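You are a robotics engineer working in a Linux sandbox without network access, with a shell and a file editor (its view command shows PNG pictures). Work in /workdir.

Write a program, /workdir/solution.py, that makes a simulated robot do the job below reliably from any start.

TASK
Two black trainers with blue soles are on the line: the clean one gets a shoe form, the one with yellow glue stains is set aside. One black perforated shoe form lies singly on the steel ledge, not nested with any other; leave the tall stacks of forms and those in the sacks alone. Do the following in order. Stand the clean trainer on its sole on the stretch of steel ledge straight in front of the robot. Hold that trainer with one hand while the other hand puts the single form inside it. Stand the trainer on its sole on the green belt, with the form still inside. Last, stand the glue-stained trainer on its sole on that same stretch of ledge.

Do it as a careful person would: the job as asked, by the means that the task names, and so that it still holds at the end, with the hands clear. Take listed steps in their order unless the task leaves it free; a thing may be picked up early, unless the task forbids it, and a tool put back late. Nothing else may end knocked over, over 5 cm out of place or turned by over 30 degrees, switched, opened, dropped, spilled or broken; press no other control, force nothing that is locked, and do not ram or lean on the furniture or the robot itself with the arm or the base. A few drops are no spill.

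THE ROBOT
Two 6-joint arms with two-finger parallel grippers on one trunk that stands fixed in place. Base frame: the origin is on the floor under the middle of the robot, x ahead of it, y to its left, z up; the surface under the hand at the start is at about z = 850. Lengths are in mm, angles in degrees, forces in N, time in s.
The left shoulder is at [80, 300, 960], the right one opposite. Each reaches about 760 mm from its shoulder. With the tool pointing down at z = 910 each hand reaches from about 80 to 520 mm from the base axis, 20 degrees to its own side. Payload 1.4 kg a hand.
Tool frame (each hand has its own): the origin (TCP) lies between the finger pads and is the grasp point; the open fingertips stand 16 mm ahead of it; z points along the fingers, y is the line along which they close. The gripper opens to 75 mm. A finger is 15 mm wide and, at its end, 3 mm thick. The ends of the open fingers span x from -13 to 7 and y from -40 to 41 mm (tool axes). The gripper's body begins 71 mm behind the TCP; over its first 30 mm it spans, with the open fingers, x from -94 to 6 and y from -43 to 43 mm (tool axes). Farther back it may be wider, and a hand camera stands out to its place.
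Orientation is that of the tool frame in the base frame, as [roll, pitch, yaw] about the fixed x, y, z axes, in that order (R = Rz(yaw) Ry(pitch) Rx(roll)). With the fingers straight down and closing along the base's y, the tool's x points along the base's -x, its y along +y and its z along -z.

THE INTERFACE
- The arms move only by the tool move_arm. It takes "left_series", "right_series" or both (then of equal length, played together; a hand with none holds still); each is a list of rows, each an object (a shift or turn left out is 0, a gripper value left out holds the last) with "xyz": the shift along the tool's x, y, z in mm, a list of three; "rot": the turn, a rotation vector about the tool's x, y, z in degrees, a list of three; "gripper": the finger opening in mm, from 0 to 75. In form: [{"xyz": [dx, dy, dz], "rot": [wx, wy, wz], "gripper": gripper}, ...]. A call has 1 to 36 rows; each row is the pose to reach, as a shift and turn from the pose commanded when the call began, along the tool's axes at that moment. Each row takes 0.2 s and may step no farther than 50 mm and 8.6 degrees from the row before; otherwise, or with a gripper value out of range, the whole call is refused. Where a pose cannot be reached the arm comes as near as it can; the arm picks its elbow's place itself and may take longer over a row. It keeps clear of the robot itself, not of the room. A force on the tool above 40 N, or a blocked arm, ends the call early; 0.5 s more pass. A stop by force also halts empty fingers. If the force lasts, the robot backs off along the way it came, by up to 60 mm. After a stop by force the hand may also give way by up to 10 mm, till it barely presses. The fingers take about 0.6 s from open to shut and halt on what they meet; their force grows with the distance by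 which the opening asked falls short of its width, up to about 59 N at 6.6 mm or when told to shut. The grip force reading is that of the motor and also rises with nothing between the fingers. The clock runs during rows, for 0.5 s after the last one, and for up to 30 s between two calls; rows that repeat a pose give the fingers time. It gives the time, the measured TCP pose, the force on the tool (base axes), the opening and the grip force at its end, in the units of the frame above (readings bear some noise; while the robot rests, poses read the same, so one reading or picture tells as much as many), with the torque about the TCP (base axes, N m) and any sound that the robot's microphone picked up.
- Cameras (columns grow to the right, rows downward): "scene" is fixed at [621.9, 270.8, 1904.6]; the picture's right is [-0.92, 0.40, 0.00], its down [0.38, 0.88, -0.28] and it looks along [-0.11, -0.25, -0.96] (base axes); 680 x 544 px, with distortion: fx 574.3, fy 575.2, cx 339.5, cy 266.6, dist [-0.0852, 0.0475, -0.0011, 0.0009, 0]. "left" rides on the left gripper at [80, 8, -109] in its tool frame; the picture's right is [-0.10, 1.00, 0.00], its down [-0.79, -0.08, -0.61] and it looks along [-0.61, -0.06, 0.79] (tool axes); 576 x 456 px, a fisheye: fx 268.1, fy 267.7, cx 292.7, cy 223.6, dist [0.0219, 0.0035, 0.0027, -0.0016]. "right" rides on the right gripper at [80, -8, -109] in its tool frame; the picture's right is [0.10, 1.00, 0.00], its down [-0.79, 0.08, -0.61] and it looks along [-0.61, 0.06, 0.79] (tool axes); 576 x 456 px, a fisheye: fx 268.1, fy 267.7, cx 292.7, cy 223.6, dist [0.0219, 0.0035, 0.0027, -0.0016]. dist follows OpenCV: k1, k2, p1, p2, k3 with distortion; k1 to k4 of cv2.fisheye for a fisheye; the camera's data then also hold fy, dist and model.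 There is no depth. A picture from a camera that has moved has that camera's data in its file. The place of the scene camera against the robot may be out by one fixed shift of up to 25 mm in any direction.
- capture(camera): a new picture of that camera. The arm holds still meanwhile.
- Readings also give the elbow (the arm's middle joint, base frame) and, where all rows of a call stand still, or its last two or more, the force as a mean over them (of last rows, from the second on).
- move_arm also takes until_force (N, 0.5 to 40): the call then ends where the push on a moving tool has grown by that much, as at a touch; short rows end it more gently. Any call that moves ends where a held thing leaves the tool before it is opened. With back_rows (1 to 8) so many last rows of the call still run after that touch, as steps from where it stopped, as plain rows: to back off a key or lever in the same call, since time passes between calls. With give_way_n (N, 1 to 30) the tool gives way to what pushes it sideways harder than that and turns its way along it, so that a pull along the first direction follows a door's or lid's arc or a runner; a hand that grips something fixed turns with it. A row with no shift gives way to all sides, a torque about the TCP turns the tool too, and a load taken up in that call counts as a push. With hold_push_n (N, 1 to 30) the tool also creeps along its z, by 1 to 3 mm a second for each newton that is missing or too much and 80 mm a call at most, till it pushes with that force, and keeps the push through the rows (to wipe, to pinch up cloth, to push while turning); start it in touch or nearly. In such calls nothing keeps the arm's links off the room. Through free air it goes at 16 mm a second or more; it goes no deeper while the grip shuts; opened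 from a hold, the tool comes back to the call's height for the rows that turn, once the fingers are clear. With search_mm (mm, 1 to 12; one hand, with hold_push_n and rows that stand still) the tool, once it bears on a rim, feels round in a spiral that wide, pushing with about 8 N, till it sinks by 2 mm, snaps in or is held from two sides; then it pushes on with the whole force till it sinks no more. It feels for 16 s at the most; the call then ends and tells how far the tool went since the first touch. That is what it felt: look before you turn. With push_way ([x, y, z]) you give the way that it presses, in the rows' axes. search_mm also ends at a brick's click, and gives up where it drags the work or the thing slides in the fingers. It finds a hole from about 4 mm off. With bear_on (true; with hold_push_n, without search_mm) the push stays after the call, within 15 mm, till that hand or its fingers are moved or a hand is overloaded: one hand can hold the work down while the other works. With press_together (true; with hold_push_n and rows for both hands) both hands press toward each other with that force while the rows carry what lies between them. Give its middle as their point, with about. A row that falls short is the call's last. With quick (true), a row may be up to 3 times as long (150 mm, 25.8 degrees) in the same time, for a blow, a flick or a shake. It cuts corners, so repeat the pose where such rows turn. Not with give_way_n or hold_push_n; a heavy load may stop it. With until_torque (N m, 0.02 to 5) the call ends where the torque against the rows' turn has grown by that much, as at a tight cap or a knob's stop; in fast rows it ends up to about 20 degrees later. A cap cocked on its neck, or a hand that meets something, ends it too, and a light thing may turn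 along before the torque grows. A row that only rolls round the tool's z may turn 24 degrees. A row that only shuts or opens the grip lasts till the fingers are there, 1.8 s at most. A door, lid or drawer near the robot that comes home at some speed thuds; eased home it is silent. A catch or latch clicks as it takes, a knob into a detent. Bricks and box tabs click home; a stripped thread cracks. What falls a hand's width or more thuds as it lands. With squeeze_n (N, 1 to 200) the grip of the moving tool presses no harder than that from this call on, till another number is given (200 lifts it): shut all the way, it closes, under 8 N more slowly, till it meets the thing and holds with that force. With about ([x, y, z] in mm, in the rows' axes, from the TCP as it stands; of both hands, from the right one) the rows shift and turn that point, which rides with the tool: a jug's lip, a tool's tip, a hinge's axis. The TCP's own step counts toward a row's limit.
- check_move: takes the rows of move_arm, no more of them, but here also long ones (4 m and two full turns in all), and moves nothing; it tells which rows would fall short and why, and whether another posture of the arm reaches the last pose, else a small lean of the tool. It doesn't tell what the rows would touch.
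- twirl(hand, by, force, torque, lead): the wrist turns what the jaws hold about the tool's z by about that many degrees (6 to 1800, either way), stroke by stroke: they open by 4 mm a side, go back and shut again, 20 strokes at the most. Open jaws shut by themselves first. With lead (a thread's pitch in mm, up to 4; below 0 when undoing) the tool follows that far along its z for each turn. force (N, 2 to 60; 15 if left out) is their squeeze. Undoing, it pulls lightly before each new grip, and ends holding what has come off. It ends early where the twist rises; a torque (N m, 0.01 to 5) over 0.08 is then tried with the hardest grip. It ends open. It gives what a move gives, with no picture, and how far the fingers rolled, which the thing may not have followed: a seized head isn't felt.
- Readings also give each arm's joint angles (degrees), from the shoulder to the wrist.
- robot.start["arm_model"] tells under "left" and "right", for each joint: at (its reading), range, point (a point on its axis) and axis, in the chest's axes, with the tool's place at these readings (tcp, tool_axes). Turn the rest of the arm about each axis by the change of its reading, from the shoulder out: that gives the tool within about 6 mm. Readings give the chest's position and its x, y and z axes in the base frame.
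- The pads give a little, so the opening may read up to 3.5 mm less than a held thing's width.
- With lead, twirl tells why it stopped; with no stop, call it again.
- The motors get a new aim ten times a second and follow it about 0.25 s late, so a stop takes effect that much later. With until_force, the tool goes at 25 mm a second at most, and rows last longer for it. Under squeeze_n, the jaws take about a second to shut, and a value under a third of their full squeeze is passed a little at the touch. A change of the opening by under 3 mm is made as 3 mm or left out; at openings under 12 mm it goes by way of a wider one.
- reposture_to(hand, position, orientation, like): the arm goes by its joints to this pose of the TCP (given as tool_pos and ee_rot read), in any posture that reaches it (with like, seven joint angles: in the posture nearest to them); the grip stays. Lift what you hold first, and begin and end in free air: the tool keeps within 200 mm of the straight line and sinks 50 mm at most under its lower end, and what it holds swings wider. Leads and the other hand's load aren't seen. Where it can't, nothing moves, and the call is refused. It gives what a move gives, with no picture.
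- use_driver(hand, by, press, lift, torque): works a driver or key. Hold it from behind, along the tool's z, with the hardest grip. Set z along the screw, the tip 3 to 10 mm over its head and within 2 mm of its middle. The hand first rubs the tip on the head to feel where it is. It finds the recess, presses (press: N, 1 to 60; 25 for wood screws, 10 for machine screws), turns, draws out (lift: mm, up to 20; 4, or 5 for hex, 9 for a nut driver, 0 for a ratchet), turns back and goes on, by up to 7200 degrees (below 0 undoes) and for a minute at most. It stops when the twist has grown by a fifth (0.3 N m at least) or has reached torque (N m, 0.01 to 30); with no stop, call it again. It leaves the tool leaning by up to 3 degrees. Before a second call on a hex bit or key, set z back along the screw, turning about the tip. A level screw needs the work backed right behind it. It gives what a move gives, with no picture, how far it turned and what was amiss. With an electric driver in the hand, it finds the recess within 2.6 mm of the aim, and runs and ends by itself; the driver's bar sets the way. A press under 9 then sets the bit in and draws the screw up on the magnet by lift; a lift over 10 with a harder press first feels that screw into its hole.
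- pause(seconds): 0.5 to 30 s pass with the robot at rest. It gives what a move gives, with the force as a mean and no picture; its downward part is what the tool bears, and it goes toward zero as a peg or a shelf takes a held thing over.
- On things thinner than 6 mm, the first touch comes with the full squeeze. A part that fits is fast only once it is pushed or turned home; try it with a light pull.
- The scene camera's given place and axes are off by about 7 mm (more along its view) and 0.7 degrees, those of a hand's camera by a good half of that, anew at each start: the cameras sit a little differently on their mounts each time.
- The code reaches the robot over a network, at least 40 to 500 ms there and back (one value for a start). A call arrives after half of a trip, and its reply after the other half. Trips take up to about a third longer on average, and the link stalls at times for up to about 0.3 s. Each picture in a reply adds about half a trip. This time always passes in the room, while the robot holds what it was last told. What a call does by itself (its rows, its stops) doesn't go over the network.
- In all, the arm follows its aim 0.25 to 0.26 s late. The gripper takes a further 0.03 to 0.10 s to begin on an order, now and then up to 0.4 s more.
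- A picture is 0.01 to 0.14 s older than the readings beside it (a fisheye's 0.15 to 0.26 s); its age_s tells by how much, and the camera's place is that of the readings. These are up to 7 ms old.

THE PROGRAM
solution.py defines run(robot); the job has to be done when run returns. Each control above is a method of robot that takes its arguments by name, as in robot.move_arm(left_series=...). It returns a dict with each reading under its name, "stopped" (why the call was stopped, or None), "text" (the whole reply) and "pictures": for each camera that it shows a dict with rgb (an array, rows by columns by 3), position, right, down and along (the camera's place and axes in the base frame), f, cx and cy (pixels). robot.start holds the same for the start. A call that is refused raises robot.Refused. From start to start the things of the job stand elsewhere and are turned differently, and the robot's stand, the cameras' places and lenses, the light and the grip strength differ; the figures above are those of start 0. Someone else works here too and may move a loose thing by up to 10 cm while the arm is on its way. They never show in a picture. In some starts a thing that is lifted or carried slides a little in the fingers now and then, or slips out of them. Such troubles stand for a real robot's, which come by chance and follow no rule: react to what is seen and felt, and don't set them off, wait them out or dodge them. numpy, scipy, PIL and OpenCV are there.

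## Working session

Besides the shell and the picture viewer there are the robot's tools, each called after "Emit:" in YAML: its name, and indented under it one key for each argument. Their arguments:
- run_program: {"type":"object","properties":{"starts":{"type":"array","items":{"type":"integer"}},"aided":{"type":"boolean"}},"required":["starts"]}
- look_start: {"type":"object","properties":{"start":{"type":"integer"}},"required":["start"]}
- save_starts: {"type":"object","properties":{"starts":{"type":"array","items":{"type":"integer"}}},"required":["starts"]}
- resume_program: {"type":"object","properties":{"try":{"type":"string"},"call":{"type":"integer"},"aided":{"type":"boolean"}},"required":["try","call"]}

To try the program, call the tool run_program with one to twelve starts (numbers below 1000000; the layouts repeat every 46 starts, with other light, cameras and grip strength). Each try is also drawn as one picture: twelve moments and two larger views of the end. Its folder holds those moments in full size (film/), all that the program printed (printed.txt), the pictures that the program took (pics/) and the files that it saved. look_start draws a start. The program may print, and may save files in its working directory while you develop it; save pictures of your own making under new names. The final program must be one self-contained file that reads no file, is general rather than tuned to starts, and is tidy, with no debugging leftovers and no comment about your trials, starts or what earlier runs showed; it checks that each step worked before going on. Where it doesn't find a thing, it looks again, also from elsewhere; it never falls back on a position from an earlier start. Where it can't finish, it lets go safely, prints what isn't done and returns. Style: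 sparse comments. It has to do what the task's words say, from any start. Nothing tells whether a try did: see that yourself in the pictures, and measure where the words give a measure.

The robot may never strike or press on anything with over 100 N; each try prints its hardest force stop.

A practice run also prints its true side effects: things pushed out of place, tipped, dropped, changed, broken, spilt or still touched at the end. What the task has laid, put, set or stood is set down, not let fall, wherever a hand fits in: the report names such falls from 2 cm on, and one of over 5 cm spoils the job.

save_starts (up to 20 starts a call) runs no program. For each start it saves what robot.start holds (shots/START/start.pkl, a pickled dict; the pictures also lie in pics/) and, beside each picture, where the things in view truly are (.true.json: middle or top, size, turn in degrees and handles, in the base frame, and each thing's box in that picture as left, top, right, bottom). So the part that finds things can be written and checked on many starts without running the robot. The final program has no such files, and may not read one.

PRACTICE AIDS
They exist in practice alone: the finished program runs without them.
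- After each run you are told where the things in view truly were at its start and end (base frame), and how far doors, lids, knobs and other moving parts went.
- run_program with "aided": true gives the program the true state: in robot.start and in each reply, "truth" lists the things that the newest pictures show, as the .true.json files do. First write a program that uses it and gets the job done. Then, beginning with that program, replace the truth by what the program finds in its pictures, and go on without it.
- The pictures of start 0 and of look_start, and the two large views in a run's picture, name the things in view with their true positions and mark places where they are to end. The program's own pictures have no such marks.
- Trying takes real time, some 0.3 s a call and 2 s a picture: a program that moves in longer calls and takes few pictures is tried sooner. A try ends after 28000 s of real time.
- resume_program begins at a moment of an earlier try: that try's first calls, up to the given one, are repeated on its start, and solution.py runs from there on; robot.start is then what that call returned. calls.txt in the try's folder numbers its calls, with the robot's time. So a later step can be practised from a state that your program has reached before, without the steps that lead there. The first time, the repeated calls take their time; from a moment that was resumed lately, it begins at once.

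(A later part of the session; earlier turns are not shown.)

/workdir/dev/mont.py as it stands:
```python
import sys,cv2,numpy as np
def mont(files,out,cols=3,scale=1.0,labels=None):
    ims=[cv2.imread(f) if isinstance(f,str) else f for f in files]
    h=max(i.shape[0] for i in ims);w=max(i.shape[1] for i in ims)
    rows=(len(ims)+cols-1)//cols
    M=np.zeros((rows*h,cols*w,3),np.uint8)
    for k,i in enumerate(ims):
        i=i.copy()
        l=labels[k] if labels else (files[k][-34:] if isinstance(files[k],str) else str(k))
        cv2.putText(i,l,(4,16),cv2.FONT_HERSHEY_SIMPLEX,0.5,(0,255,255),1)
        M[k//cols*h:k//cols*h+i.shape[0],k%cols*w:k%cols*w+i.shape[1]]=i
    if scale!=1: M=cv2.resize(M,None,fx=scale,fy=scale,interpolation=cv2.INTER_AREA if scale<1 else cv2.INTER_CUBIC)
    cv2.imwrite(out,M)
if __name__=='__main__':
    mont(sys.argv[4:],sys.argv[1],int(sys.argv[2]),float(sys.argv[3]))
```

View /workdir/view/a.png

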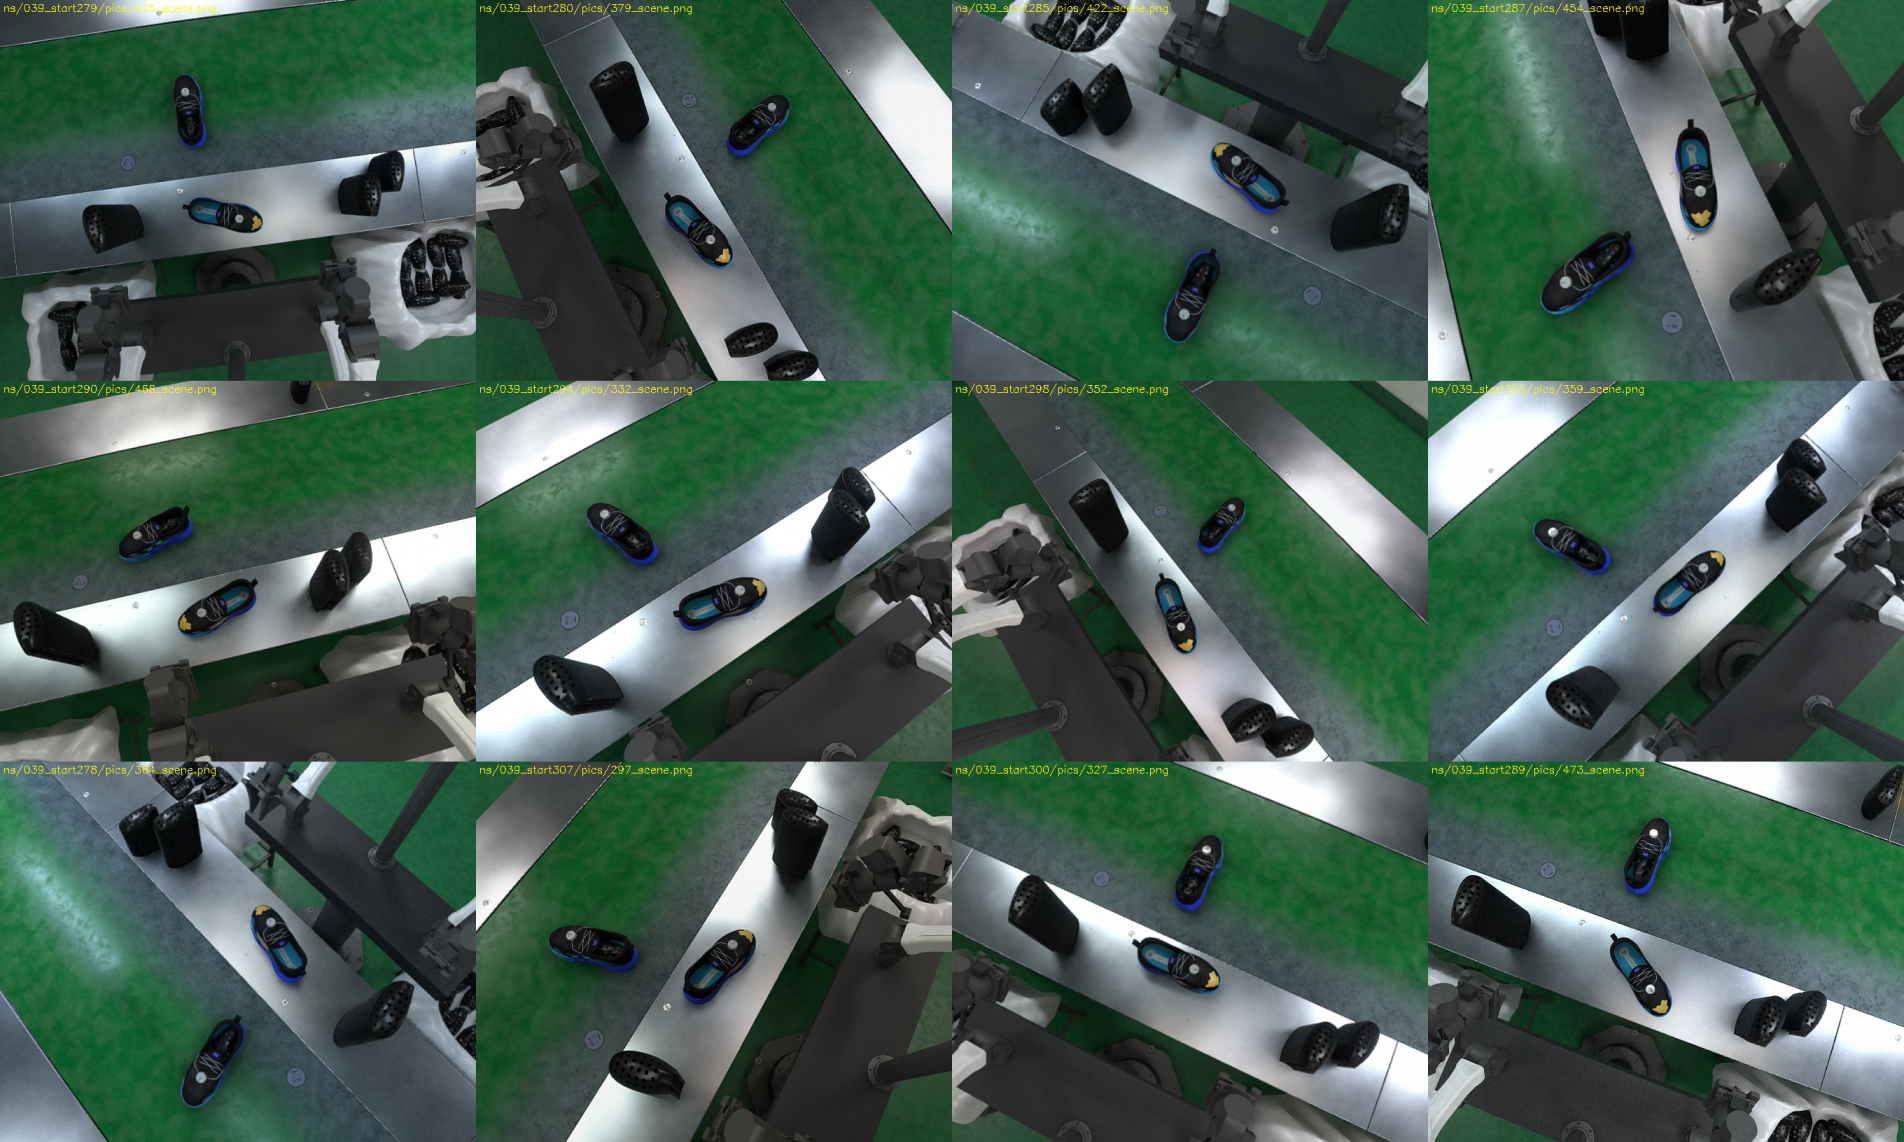

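Emit:
run_program:
  starts: [322,329,339,347,348,355,358,359,361,365]

```text
start 322: the program ran to its end; ended at 614 s after 356 calls; force stops 0; side effects: none; picture: runs/040_start322/film.png
truly, at the start (base frame, mm): trainer middle [801.0, 183.0, 903.0], turned 110.0 degrees; steel ledge top [430.0, 50.0, 850.0], turned -90.0 degrees; shoe form middle [478.0, 0.0, 869.0], turned -123.0 degrees; green belt top [840.0, 200.0, 848.0], turned -90.0 degrees; glue-stained trainer middle [809.0, -122.0, 903.0], turned 170.0 degrees; shoe form middle [436.0, 396.0, 892.0], turned -78.0 degrees; shoe form middle [436.0, 396.0, 899.0], turned -78.0 degrees; shoe form middle [436.0, 396.0, 884.0], turned -78.0 degrees; shoe form middle [436.0, 396.0, 906.0], turned -78.0 degrees; shoe form middle [436.0, 396.0, 877.0], turned -78.0 degrees; shoe form middle [436.0, 396.0, 914.0], turned -78.0 degrees; shoe form middle [436.0, 396.0, 869.0], turned -78.0 degrees; shoe form middle [436.0, 396.0, 921.0], turned -78.0 degrees; shoe form middle [436.0, 396.0, 929.0], turned -78.0 degrees; shoe form middle [436.0, 396.0, 936.0], turned -78.0 degrees; shoe form middle [436.0, 396.0, 944.0], turned -78.0 degrees
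truly, at the end (base frame, mm): trainer middle [777.0, 191.0, 903.0], turned -76.0 degrees; steel ledge top [430.0, 50.0, 850.0], turned -90.0 degrees; shoe form middle [750.0, 183.0, 889.0], turned -79.0 degrees; glue-stained trainer middle [470.0, 21.0, 905.0], turned -174.0 degrees; shoe form middle [427.0, -345.0, 1040.0], turned -100.0 degrees; shoe form middle [427.0, -345.0, 1033.0], turned -100.0 degrees; shoe form middle [427.0, -345.0, 1048.0], turned -100.0 degrees; shoe form middle [426.0, -345.0, 1025.0], turned -100.0 degrees; shoe form middle [427.0, -345.0, 1055.0], turned -100.0 degrees; shoe form middle [426.0, -345.0, 1018.0], turned -100.0 degrees; shoe form middle [427.0, -345.0, 1063.0], turned -100.0 degrees; shoe form middle [426.0, -345.0, 1010.0], turned -100.0 degrees; shoe form middle [427.0, -345.0, 1003.0], turned -100.0 degrees; shoe form middle [427.0, -345.0, 995.0], turned -100.0 degrees; shoe form middle [427.0, -345.0, 988.0], turned -100.0 degrees; shoe form middle [427.0, -345.0, 980.0], turned -100.0 degrees
truly, parts that move: lacing dial turns from 0 (shut) to 180 (open) degrees: 0 at the start, 0 to 8.9 on the way, 8.9 at the end; shoe tongue turns from -62 (shut) to 60 (open) degrees: -19.7 at the start, -43.1 to 58.3 on the way, -20.6 at the end
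Setback: the form is not where it was

start 329: the program ran to its end; ended at 490 s after 330 calls; force stops 0; side effects: none; picture: runs/040_start329/film.png
truly, at the start (base frame, mm): trainer middle [731.0, 77.0, 903.0], turned -125.0 degrees; steel ledge top [430.0, -100.0, 850.0], turned -90.0 degrees; shoe form middle [455.0, -68.0, 869.0], turned -61.0 degrees; glue-stained trainer middle [773.0, -252.0, 903.0], turned 12.0 degrees; shoe form middle [436.0, 246.0, 884.0], turned -78.0 degrees; shoe form middle [436.0, 246.0, 892.0], turned -78.0 degrees; shoe form middle [436.0, 246.0, 877.0], turned -78.0 degrees; shoe form middle [436.0, 246.0, 899.0], turned -78.0 degrees; shoe form middle [436.0, 246.0, 869.0], turned -78.0 degrees; shoe form middle [436.0, 246.0, 906.0], turned -78.0 degrees; shoe form middle [436.0, 246.0, 914.0], turned -78.0 degrees; shoe form middle [436.0, 246.0, 921.0], turned -78.0 degrees; shoe form middle [436.0, 246.0, 929.0], turned -78.0 degrees; shoe form middle [436.0, 246.0, 936.0], turned -78.0 degrees; shoe form middle [436.0, 246.0, 944.0], turned -78.0 degrees; shoe form middle [436.0, 246.0, 951.0], turned -78.0 degrees
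truly, at the end (base frame, mm): trainer middle [782.0, 49.0, 903.0], turned -77.0 degrees; steel ledge top [430.0, -100.0, 850.0], turned -90.0 degrees; shoe form middle [746.0, 39.0, 889.0], turned -78.0 degrees; glue-stained trainer middle [415.0, -50.0, 905.0], turned 165.0 degrees; shoe form middle [435.0, 246.0, 1025.0], turned -77.0 degrees; shoe form middle [435.0, 246.0, 1018.0], turned -77.0 degrees; shoe form middle [435.0, 246.0, 1033.0], turned -77.0 degrees; shoe form middle [435.0, 246.0, 1010.0], turned -77.0 degrees; shoe form middle [435.0, 246.0, 1040.0], turned -77.0 degrees; shoe form middle [435.0, 246.0, 1003.0], turned -77.0 degrees; shoe form middle [435.0, 246.0, 1047.0], turned -77.0 degrees; shoe form middle [435.0, 246.0, 995.0], turned -77.0 degrees; shoe form middle [435.0, 246.0, 1055.0], turned -77.0 degrees; shoe form middle [435.0, 246.0, 988.0], turned -77.0 degrees; shoe form middle [435.0, 246.0, 1062.0], turned -77.0 degrees; shoe form middle [435.0, 246.0, 981.0], turned -77.0 degrees
truly, parts that move: shoe tongue turns from -62 (shut) to 60 (open) degrees: -19.7 at the start, -21.8 to 56.2 on the way, -19.7 at the end; lacing dial turns from 0 (shut) to 180 (open) degrees: 0 at the start, 0 to 0.3 on the way, 0 at the end

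start 339: the program ran to its end; ended at 472 s after 281 calls; force stops 0; side effects: none; picture: runs/040_start339/film.png
truly, at the start (base frame, mm): trainer middle [744.0, 167.0, 903.0], turned -61.0 degrees; steel ledge top [430.0, 50.0, 850.0], turned -90.0 degrees; shoe form middle [505.0, -12.0, 869.0], turned 1.0 degrees; glue-stained trainer middle [755.0, -152.0, 903.0], turned 12.0 degrees; shoe form middle [436.0, 396.0, 884.0], turned -78.0 degrees; shoe form middle [436.0, 396.0, 892.0], turned -78.0 degrees; shoe form middle [436.0, 396.0, 877.0], turned -78.0 degrees; shoe form middle [436.0, 396.0, 899.0], turned -78.0 degrees; shoe form middle [436.0, 396.0, 869.0], turned -78.0 degrees; shoe form middle [436.0, 396.0, 906.0], turned -78.0 degrees; shoe form middle [436.0, 396.0, 914.0], turned -78.0 degrees; shoe form middle [436.0, 396.0, 921.0], turned -78.0 degrees; shoe form middle [436.0, 396.0, 929.0], turned -78.0 degrees; shoe form middle [436.0, 396.0, 936.0], turned -78.0 degrees; shoe form middle [427.0, -345.0, 884.0], turned -100.0 degrees; shoe form middle [427.0, -345.0, 892.0], turned -100.0 degrees
truly, at the end (base frame, mm): trainer middle [723.0, 165.0, 903.0], turned -120.0 degrees; steel ledge top [430.0, 50.0, 850.0], turned -90.0 degrees; shoe form middle [698.0, 179.0, 889.0], turned -119.0 degrees; green belt top [840.0, 200.0, 848.0], turned -90.0 degrees; glue-stained trainer middle [441.0, 20.0, 905.0], turned 138.0 degrees; shoe form middle [427.0, -345.0, 1040.0], turned -100.0 degrees; shoe form middle [427.0, -345.0, 1033.0], turned -100.0 degrees; shoe form middle [427.0, -345.0, 1048.0], turned -100.0 degrees; shoe form middle [426.0, -345.0, 1025.0], turned -100.0 degrees; shoe form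 middle [427.0, -345.0, 1055.0], turned -100.0 degrees; shoe form middle [426.0, -345.0, 1018.0], turned -100.0 degrees; shoe form middle [427.0, -345.0, 1063.0], turned -100.0 degrees; shoe form middle [426.0, -345.0, 1010.0], turned -100.0 degrees; shoe form middle [427.0, -345.0, 1003.0], turned -100.0 degrees; shoe form middle [427.0, -345.0, 995.0], turned -100.0 degrees; shoe form middle [427.0, -345.0, 988.0], turned -100.0 degrees
truly, parts that move: shoe tongue turns from -62 (shut) to 60 (open) degrees: -19.7 at the start, -29.2 to 54.6 on the way, -17.9 at the end; lacing dial turns from 0 (shut) to 180 (open) degrees: 0 at the start, 0 to 3.1 on the way, 0.3 at the end
Setback: the right arm stopped: stopped in row 9 (right hand): the held thing left the tool; the commanded pose is now the measured one

start 347: the program ran to its end; ended at 597 s after 416 calls; force stops 0; side effects: none; picture: runs/040_start347/film.png
truly, at the start (base frame, mm): trainer middle [751.0, 34.0, 903.0], turned -150.0 degrees; steel ledge top [480.0, -100.0, 850.0], turned -90.0 degrees; shoe form middle [397.0, -48.0, 869.0], turned -29.0 degrees; green belt top [890.0, 50.0, 848.0], turned -90.0 degrees; glue-stained trainer middle [827.0, -209.0, 903.0], turned -93.0 degrees; shoe form middle [486.0, 246.0, 884.0], turned -78.0 degrees; shoe form middle [486.0, 246.0, 892.0], turned -78.0 degrees; shoe form middle [486.0, 246.0, 877.0], turned -78.0 degrees; shoe form middle [486.0, 246.0, 899.0], turned -78.0 degrees; shoe form middle [486.0, 246.0, 869.0], turned -78.0 degrees; shoe form middle [486.0, 246.0, 906.0], turned -78.0 degrees; shoe form middle [486.0, 246.0, 914.0], turned -78.0 degrees; shoe form middle [486.0, 246.0, 921.0],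 turned -78.0 degrees; shoe form middle [486.0, 246.0, 929.0], turned -78.0 degrees; shoe form middle [486.0, 246.0, 936.0], turned -78.0 degrees; shoe form middle [486.0, 246.0, 944.0], turned -78.0 degrees
truly, at the end (base frame, mm): trainer middle [774.0, 61.0, 903.0], turned -61.0 degrees; steel ledge top [480.0, -100.0, 850.0], turned -90.0 degrees; shoe form middle [746.0, 46.0, 889.0], turned -61.0 degrees; green belt top [890.0, 50.0, 848.0], turned -90.0 degrees; glue-stained trainer middle [482.0, -27.0, 905.0], turned -17.0 degrees; shoe form middle [485.0, 246.0, 1033.0], turned -77.0 degrees; shoe form middle [485.0, 246.0, 1040.0], turned -77.0 degrees; shoe form middle [485.0, 246.0, 1025.0], turned -77.0 degrees; shoe form middle [485.0, 246.0, 1047.0], turned -77.0 degrees; shoe form middle [485.0, 246.0, 1018.0], turned -77.0 degrees; shoe form middle [485.0, 246.0, 1055.0], turned -77.0 degrees; shoe form middle [485.0, 246.0, 1010.0], turned -77.0 degrees; shoe form middle [485.0, 246.0, 1062.0], turned -77.0 degrees; shoe form middle [485.0, 246.0, 1003.0], turned -77.0 degrees; shoe form middle [485.0, 246.0, 1070.0], turned -77.0 degrees; shoe form middle [485.0, 246.0, 995.0], turned -77.0 degrees
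truly, parts that move: shoe tongue turns from -62 (shut) to 60 (open) degrees: -19.7 at the start, -21.4 to 53.8 on the way, -19.9 at the end; lacing dial turns from 0 (shut) to 180 (open) degrees: 0 at the start, 0 to 0 on the way, 0 at the end
Setback: the form is not where it was

start 348: the program ran to its end; ended at 532 s after 353 calls; force stops 0; side effects: none; picture: runs/040_start348/film.png
truly, at the start (base frame, mm): trainer middle [722.0, 73.0, 903.0], turned 149.0 degrees; steel ledge top [430.0, -50.0, 850.0], turned -90.0 degrees; shoe form middle [465.0, 144.0, 869.0], turned 90.0 degrees; green belt top [840.0, 100.0, 848.0], turned -90.0 degrees; glue-stained trainer middle [765.0, -250.0, 903.0], turned 177.0 degrees; shoe form middle [436.0, 296.0, 892.0], turned -78.0 degrees; shoe form middle [436.0, 296.0, 884.0], turned -78.0 degrees; shoe form middle [436.0, 296.0, 899.0], turned -78.0 degrees; shoe form middle [436.0, 296.0, 877.0], turned -78.0 degrees; shoe form middle [436.0, 296.0, 906.0], turned -78.0 degrees; shoe form middle [436.0, 296.0, 869.0], turned -78.0 degrees; shoe form middle [436.0, 296.0, 914.0], turned -78.0 degrees; shoe form middle [436.0, 296.0, 921.0], turned -78.0 degrees; shoe form middle [436.0, 296.0, 929.0], turned -78.0 degrees; shoe form middle [436.0, 296.0, 936.0], turned -78.0 degrees; shoe form middle [436.0, 296.0, 944.0], turned -78.0 degrees
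truly, at the end (base frame, mm): trainer middle [782.0, 83.0, 903.0], turned -76.0 degrees; steel ledge top [430.0, -50.0, 850.0], turned -90.0 degrees; shoe form middle [749.0, 75.0, 889.0], turned -77.0 degrees; glue-stained trainer middle [469.0, -75.0, 905.0], turned -179.0 degrees; shoe form middle [435.0, 296.0, 1047.0], turned -77.0 degrees; shoe form middle [435.0, 296.0, 1040.0], turned -77.0 degrees; shoe form middle [435.0, 296.0, 1055.0], turned -77.0 degrees; shoe form middle [435.0, 296.0, 1033.0], turned -77.0 degrees; shoe form middle [435.0, 296.0, 1062.0], turned -77.0 degrees; shoe form middle [435.0, 296.0, 1025.0], turned -77.0 degrees; shoe form middle [435.0, 296.0, 1070.0], turned -77.0 degrees; shoe form middle [435.0, 296.0, 1018.0], turned -77.0 degrees; shoe form middle [435.0, 296.0, 1077.0], turned -77.0 degrees; shoe form middle [435.0, 296.0, 1010.0], turned -77.0 degrees; shoe form middle [435.0, 296.0, 1084.0], turned -77.0 degrees; shoe form middle [435.0, 296.0, 1003.0], turned -77.0 degrees
truly, parts that move: lacing dial turns from 0 (shut) to 180 (open) degrees: 0 at the start, 0 to 4 on the way, 4 at the end; shoe tongue turns from -62 (shut) to 60 (open) degrees: -19.7 at the start, -21.4 to 58.9 on the way, -21.2 at the end
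Setback: the form is not where it was

start 355: the program ran to its end; ended at 499 s after 309 calls; force stops 0; side effects: none; picture: runs/040_start355/film.png
truly, at the start (base frame, mm): trainer middle [760.0, 83.0, 903.0], turned -27.0 degrees; steel ledge top [480.0, 0.0, 850.0], turned -90.0 degrees; shoe form middle [508.0, 91.0, 869.0], turned 6.0 degrees; green belt top [890.0, 150.0, 848.0], turned -90.0 degrees; glue-stained trainer middle [740.0, -241.0, 903.0], turned 157.0 degrees; shoe form middle [486.0, 346.0, 884.0], turned -78.0 degrees; shoe form middle [486.0, 346.0, 892.0], turned -78.0 degrees; shoe form middle [486.0, 346.0, 877.0], turned -78.0 degrees; shoe form middle [486.0, 346.0, 899.0], turned -78.0 degrees; shoe form middle [486.0, 346.0, 869.0], turned -78.0 degrees; shoe form middle [486.0, 346.0, 906.0], turned -78.0 degrees; shoe form middle [486.0, 346.0, 914.0], turned -78.0 degrees; shoe form middle [486.0, 346.0, 921.0], turned -78.0 degrees; shoe form middle [486.0, 346.0, 929.0], turned -78.0 degrees; shoe form middle [486.0, 346.0, 936.0], turned -78.0 degrees; shoe form middle [486.0, 346.0, 944.0], turned -78.0 degrees
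truly, at the end (base frame, mm): trainer middle [769.0, 112.0, 903.0], turned -46.0 degrees; steel ledge top [480.0, 0.0, 850.0], turned -90.0 degrees; shoe form middle [741.0, 85.0, 889.0], turned -46.0 degrees; green belt top [890.0, 150.0, 848.0], turned -90.0 degrees; glue-stained trainer middle [493.0, 12.0, 905.0], turned 167.0 degrees; shoe form middle [485.0, 346.0, 1040.0], turned -77.0 degrees; shoe form middle [485.0, 346.0, 1047.0], turned -77.0 degrees; shoe form middle [485.0, 346.0, 1033.0], turned -77.0 degrees; shoe form middle [485.0, 346.0, 1055.0], turned -77.0 degrees; shoe form middle [485.0, 346.0, 1025.0], turned -77.0 degrees; shoe form middle [485.0, 346.0, 1062.0], turned -77.0 degrees; shoe form middle [485.0, 346.0, 1018.0], turned -77.0 degrees; shoe form middle [485.0, 346.0, 1070.0], turned -77.0 degrees; shoe form middle [485.0, 346.0, 1010.0], turned -77.0 degrees; shoe form middle [485.0, 346.0, 1077.0], turned -77.0 degrees; shoe form middle [485.0, 346.0, 1003.0], turned -77.0 degrees
truly, parts that move: shoe tongue turns from -62 (shut) to 60 (open) degrees: -19.7 at the start, -41.9 to 53 on the way, -21.2 at the end; lacing dial turns from 0 (shut) to 180 (open) degrees: 0 at the start, 0 to 4.2 on the way, 4.2 at the end; shoe tongue turns from -62 (shut) to 60 (open) degrees: -21.4 at the start, -21.4 to -21.4 on the way, -21.4 at the end; shoe tongue turns from -62 (shut) to 60 (open) degrees: -19.7 at the start, -19.7 to -19.7 on the way, -19.7 at the end; shoe tongue turns from -62 (shut) to 60 (open) degrees: -19.6 at the start, -19.6 to -19.6 on the way, -19.6 at the end

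start 358: the program ran to its end; ended at 411 s after 279 calls; force stops 0; side effects: none; picture: runs/040_start358/film.png
truly, at the start (base frame, mm): trainer middle [720.0, 129.0, 903.0], turned 61.0 degrees; steel ledge top [430.0, 0.0, 850.0], turned -90.0 degrees; shoe form middle [458.0, 57.0, 869.0], turned 172.0 degrees; green belt top [840.0, 150.0, 848.0], turned -90.0 degrees; glue-stained trainer middle [694.0, -162.0, 903.0], turned 117.0 degrees; shoe form middle [427.0, -395.0, 877.0], turned -100.0 degrees; shoe form middle [427.0, -395.0, 869.0], turned -100.0 degrees; shoe form middle [427.0, -395.0, 884.0], turned -100.0 degrees; shoe form middle [427.0, -395.0, 892.0], turned -100.0 degrees; shoe form middle [427.0, -395.0, 899.0], turned -100.0 degrees; shoe form middle [427.0, -395.0, 906.0], turned -100.0 degrees; shoe form middle [427.0, -395.0, 914.0], turned -100.0 degrees; shoe form middle [427.0, -395.0, 921.0], turned -100.0 degrees; shoe form middle [436.0, 346.0, 884.0], turned -78.0 degrees; shoe form middle [436.0, 346.0, 892.0], turned -78.0 degrees; shoe form middle [436.0, 346.0, 877.0], turned -78.0 degrees
truly, at the end (base frame, mm): trainer middle [777.0, 128.0, 903.0], turned -75.0 degrees; steel ledge top [430.0, 0.0, 850.0], turned -90.0 degrees; shoe form middle [747.0, 120.0, 889.0], turned -74.0 degrees; glue-stained trainer middle [453.0, 12.0, 905.0], turned 168.0 degrees; shoe form middle [435.0, 347.0, 1040.0], turned -78.0 degrees; shoe form middle [435.0, 347.0, 1047.0], turned -78.0 degrees; shoe form middle [435.0, 347.0, 1033.0], turned -78.0 degrees; shoe form middle [435.0, 347.0, 1055.0], turned -78.0 degrees; shoe form middle [435.0, 347.0, 1025.0], turned -78.0 degrees; shoe form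 middle [435.0, 347.0, 1062.0], turned -78.0 degrees; shoe form middle [435.0, 347.0, 1018.0], turned -78.0 degrees; shoe form middle [435.0, 347.0, 1070.0], turned -78.0 degrees; shoe form middle [435.0, 347.0, 1010.0], turned -78.0 degrees; shoe form middle [435.0, 347.0, 1077.0], turned -78.0 degrees; shoe form middle [435.0, 347.0, 1003.0], turned -78.0 degrees; shoe form middle [435.0, 347.0, 1084.0], turned -78.0 degrees
truly, parts that move: lacing dial turns from 0 (shut) to 180 (open) degrees: 0 at the start, 0 to 7.3 on the way, 2.9 at the end; shoe tongue turns from -62 (shut) to 60 (open) degrees: -19.7 at the start, -21.4 to 58.5 on the way, -20 at the end; lacing dial turns from 0 (shut) to 180 (open) degrees: -0 at the start, -0 to -0 on the way, -0 at the end; lacing dial turns from 0 (shut) to 180 (open) degrees: 0 at the start, 0 to 0 on the way, 0 at the end; lacing dial turns from 0 (shut) to 180 (open) degrees: 7.3 at the start, 7.3 to 7.3 on the way, 7.3 at the end; lacing dial turns from 0 (shut) to 180 (open) degrees: 7.3 at the start, 7.3 to 7.3 on the way, 7.3 at the end; lacing dial turns from 0 (shut) to 180 (open) degrees: 7.3 at the start, 5.6 to 7.3 on the way, 5.6 at the end; lacing dial turns from 0 (shut) to 180 (open) degrees: 5.6 at the start, 5.6 to 5.6 on the way, 5.6 at the end

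start 359: the program ran to its end; ended at 520 s after 361 calls; force stops 0; side effects: none; picture: runs/040_start359/film.png
truly, at the start (base frame, mm): trainer middle [799.0, 249.0, 903.0], turned 90.0 degrees; steel ledge top [430.0, 150.0, 850.0], turned -90.0 degrees; shoe form middle [377.0, 289.0, 869.0], turned -158.0 degrees; glue-stained trainer middle [791.0, -93.0, 903.0], turned -158.0 degrees; shoe form middle [427.0, -245.0, 884.0], turned -100.0 degrees; shoe form middle [427.0, -245.0, 892.0], turned -100.0 degrees; shoe form middle [427.0, -245.0, 877.0], turned -100.0 degrees; shoe form middle [427.0, -245.0, 899.0], turned -100.0 degrees; shoe form middle [427.0, -245.0, 869.0], turned -100.0 degrees; shoe form middle [427.0, -245.0, 906.0], turned -100.0 degrees; shoe form middle [427.0, -245.0, 914.0], turned -100.0 degrees; shoe form middle [427.0, -245.0, 921.0], turned -100.0 degrees; shoe form middle [487.0, -357.0, 884.0], turned -104.0 degrees; shoe form middle [487.0, -357.0, 892.0], turned -104.0 degrees; shoe form middle [487.0, -357.0, 877.0], turned -104.0 degrees; shoe form middle [427.0, -245.0, 929.0], turned -100.0 degrees
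truly, at the end (base frame, mm): trainer middle [778.0, 273.0, 903.0], turned -76.0 degrees; steel ledge top [430.0, 150.0, 850.0], turned -90.0 degrees; shoe form middle [743.0, 263.0, 889.0], turned -78.0 degrees; glue-stained trainer middle [453.0, 62.0, 905.0], turned -164.0 degrees; shoe form middle [427.0, -245.0, 1055.0], turned -100.0 degrees; shoe form middle [427.0, -245.0, 1048.0], turned -100.0 degrees; shoe form middle [427.0, -245.0, 1063.0], turned -100.0 degrees; shoe form middle [427.0, -245.0, 1040.0], turned -100.0 degrees; shoe form middle [427.0, -245.0, 1033.0], turned -100.0 degrees; shoe form middle [426.0, -245.0, 1025.0], turned -100.0 degrees; shoe form middle [426.0, -245.0, 1018.0], turned -100.0 degrees; shoe form middle [426.0, -245.0, 1010.0], turned -100.0 degrees; shoe form middle [427.0, -245.0, 1003.0], turned -100.0 degrees; shoe form middle [427.0, -245.0, 995.0], turned -100.0 degrees; shoe form middle [427.0, -245.0, 988.0], turned -100.0 degrees; shoe form middle [427.0, -245.0, 980.0], turned -100.0 degrees
truly, parts that move: lacing dial turns from 0 (shut) to 180 (open) degrees: 0 at the start, 0 to 4.3 on the way, 0 at the end; shoe tongue turns from -62 (shut) to 60 (open) degrees: -19.7 at the start, -21.4 to 51.4 on the way, -18 at the end
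Setback: the stained is not where it was

start 361: the program ran to its end; ended at 558 s after 331 calls; force stops 0; side effects: none; picture: runs/040_start361/film.png
truly, at the start (base frame, mm): trainer middle [762.0, 92.0, 903.0], turned -10.0 degrees; steel ledge top [430.0, -50.0, 850.0], turned -90.0 degrees; shoe form middle [419.0, 69.0, 869.0], turned -89.0 degrees; glue-stained trainer middle [802.0, -166.0, 903.0], turned 82.0 degrees; shoe form middle [436.0, 296.0, 884.0], turned -78.0 degrees; shoe form middle [436.0, 296.0, 892.0], turned -78.0 degrees; shoe form middle [436.0, 296.0, 877.0], turned -78.0 degrees; shoe form middle [436.0, 296.0, 899.0], turned -78.0 degrees; shoe form middle [436.0, 296.0, 869.0], turned -78.0 degrees; shoe form middle [436.0, 296.0, 906.0], turned -78.0 degrees; shoe form middle [436.0, 296.0, 914.0], turned -78.0 degrees; shoe form middle [436.0, 296.0, 921.0], turned -78.0 degrees; shoe form middle [436.0, 296.0, 929.0], turned -78.0 degrees; shoe form middle [436.0, 296.0, 936.0], turned -78.0 degrees; shoe form middle [436.0, 296.0, 944.0], turned -78.0 degrees; shoe form middle [427.0, -445.0, 884.0], turned -100.0 degrees
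truly, at the end (base frame, mm): trainer middle [785.0, 108.0, 903.0], turned -75.0 degrees; steel ledge top [430.0, -50.0, 850.0], turned -90.0 degrees; shoe form middle [754.0, 100.0, 889.0], turned -75.0 degrees; glue-stained trainer middle [454.0, -20.0, 905.0], turned 150.0 degrees; shoe form middle [435.0, 296.0, 1040.0], turned -77.0 degrees; shoe form middle [435.0, 296.0, 1033.0], turned -77.0 degrees; shoe form middle [435.0, 296.0, 1047.0], turned -77.0 degrees; shoe form middle [435.0, 296.0, 1025.0], turned -77.0 degrees; shoe form middle [435.0, 296.0, 1055.0], turned -77.0 degrees; shoe form middle [435.0, 296.0, 1018.0], turned -77.0 degrees; shoe form middle [435.0, 296.0, 1062.0], turned -77.0 degrees; shoe form middle [435.0, 296.0, 1010.0], turned -77.0 degrees; shoe form middle [435.0, 296.0, 1070.0], turned -77.0 degrees; shoe form middle [435.0, 296.0, 1003.0], turned -77.0 degrees; shoe form middle [435.0, 296.0, 1077.0], turned -77.0 degrees; shoe form middle [435.0, 296.0, 995.0], turned -77.0 degrees
truly, parts that move: lacing dial turns from 0 (shut) to 180 (open) degrees: 0 at the start, 0 to 0.9 on the way, 0 at the end; shoe tongue turns from -62 (shut) to 60 (open) degrees: -19.7 at the start, -19.7 to -19.7 on the way, -19.7 at the end; shoe tongue turns from -62 (shut) to 60 (open) degrees: -21.4 at the start, -21.4 to -21.4 on the way, -21.4 at the end; lacing dial turns from 0 (shut) to 180 (open) degrees: 0 at the start, 0 to 0 on the way, 0 at the end; lacing dial turns from 0 (shut) to 180 (open) degrees: 0 at the start, 0 to 0 on the way, 0 at the end; lacing dial's pull-up release slides from 0 (shut) to 3 (open) mm: -0 at the start, -0 to -0 on the way, -0 at the end; shoe tongue turns from -62 (shut) to 60 (open) degrees: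 -19 at the start, -19 to -19 on the way, -19 at the end; lacing dial turns from 0 (shut) to 180 (open) degrees: 0 at the start, 0 to 0 on the way, 0 at the end

start 365: the program ran to its end; ended at 658 s after 400 calls; force stops 0; side effects: none; picture: runs/040_start365/film.png
truly, at the start (base frame, mm): trainer middle [750.0, 115.0, 903.0], turned -102.0 degrees; steel ledge top [430.0, -50.0, 850.0], turned -90.0 degrees; shoe form middle [457.0, 69.0, 869.0], turned 28.0 degrees; green belt top [840.0, 100.0, 848.0], turned -90.0 degrees; glue-stained trainer middle [834.0, -204.0, 903.0], turned -97.0 degrees; shoe form middle [436.0, 296.0, 884.0], turned -78.0 degrees; shoe form middle [436.0, 296.0, 892.0], turned -78.0 degrees; shoe form middle [436.0, 296.0, 877.0], turned -78.0 degrees; shoe form middle [436.0, 296.0, 899.0], turned -78.0 degrees; shoe form middle [436.0, 296.0, 869.0], turned -78.0 degrees; shoe form middle [436.0, 296.0, 906.0], turned -78.0 degrees; shoe form middle [436.0, 296.0, 914.0], turned -78.0 degrees; shoe form middle [436.0, 296.0, 921.0], turned -78.0 degrees; shoe form middle [436.0, 296.0, 929.0], turned -78.0 degrees; shoe form middle [436.0, 296.0, 936.0], turned -78.0 degrees; shoe form middle [436.0, 296.0, 944.0], turned -78.0 degrees
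truly, at the end (base frame, mm): trainer middle [785.0, 23.0, 903.0], turned -90.0 degrees; steel ledge top [430.0, -50.0, 850.0], turned -90.0 degrees; shoe form middle [753.0, 23.0, 889.0], turned -90.0 degrees; green belt top [840.0, 100.0, 848.0], turned -90.0 degrees; glue-stained trainer middle [456.0, -12.0, 905.0], turned -16.0 degrees; shoe form middle [435.0, 296.0, 1040.0], turned -77.0 degrees; shoe form middle [435.0, 296.0, 1047.0], turned -77.0 degrees; shoe form middle [435.0, 296.0, 1033.0], turned -77.0 degrees; shoe form middle [435.0, 296.0, 1055.0], turned -77.0 degrees; shoe form middle [435.0, 296.0, 1025.0], turned -77.0 degrees; shoe form middle [435.0, 296.0, 1062.0], turned -77.0 degrees; shoe form middle [435.0, 296.0, 1018.0], turned -77.0 degrees; shoe form middle [435.0, 296.0, 1070.0], turned -77.0 degrees; shoe form middle [435.0, 296.0, 1010.0], turned -77.0 degrees; shoe form middle [435.0, 296.0, 1077.0], turned -77.0 degrees; shoe form middle [435.0, 296.0, 1003.0], turned -77.0 degrees
truly, parts that move: shoe tongue turns from -62 (shut) to 60 (open) degrees: -19.7 at the start, -21.4 to 59.1 on the way, -19.7 at the end; lacing dial turns from 0 (shut) to 180 (open) degrees: 0 at the start, 0 to 0 on the way, 0 at the end
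Setback: the form is not where it was
```

```bash
cd /workdir; cmp solution.py dev/old/solution_039.py && cmp solution.py runs/040_start365/solution.py && echo "solution.py is the tested file"; grep -nE "open\(|pickle|truth|signal|imwrite|np\.load" solution.py; grep -l -E "Not done|Not sure" runs/039_*/printed.txt runs/040_*/printed.txt; cat runs/039_*/printed.txt runs/040_*/printed.txt | sed -E 's/(left|right) /X /g; s/row [0-9]+/row N/' | cut -c1-90 | sort | uniq -c; python dev/mont.py view/a.png 5 0.55 $(for s in 322 329 339 347 348 355 358 359 361 365; do ls runs/040_start$s/pics/*scene*.png | tail -1; done)
```

```text
solution.py is the tested file
      1 Setback: could not lift the tongue
      5 Setback: the X arm stopped: stopped in row N (X hand): the held thing X the tool; the comm
      1 Setback: the X hand has no hold on the clean
      1 Setback: the X hand has no hold on the form
      7 Setback: the form is not where it was
      1 Setback: the stained is not where it was
```

View /workdir/view/a.png

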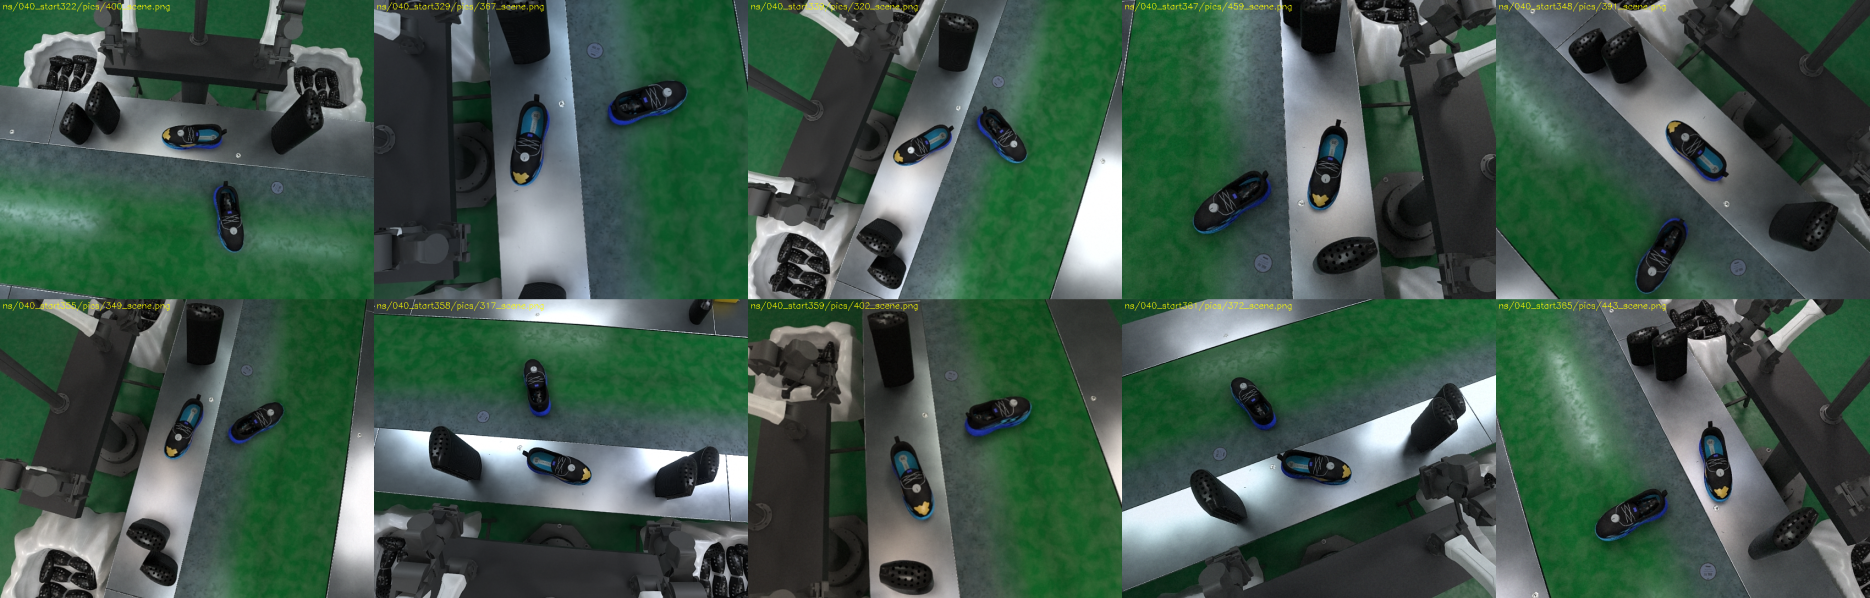

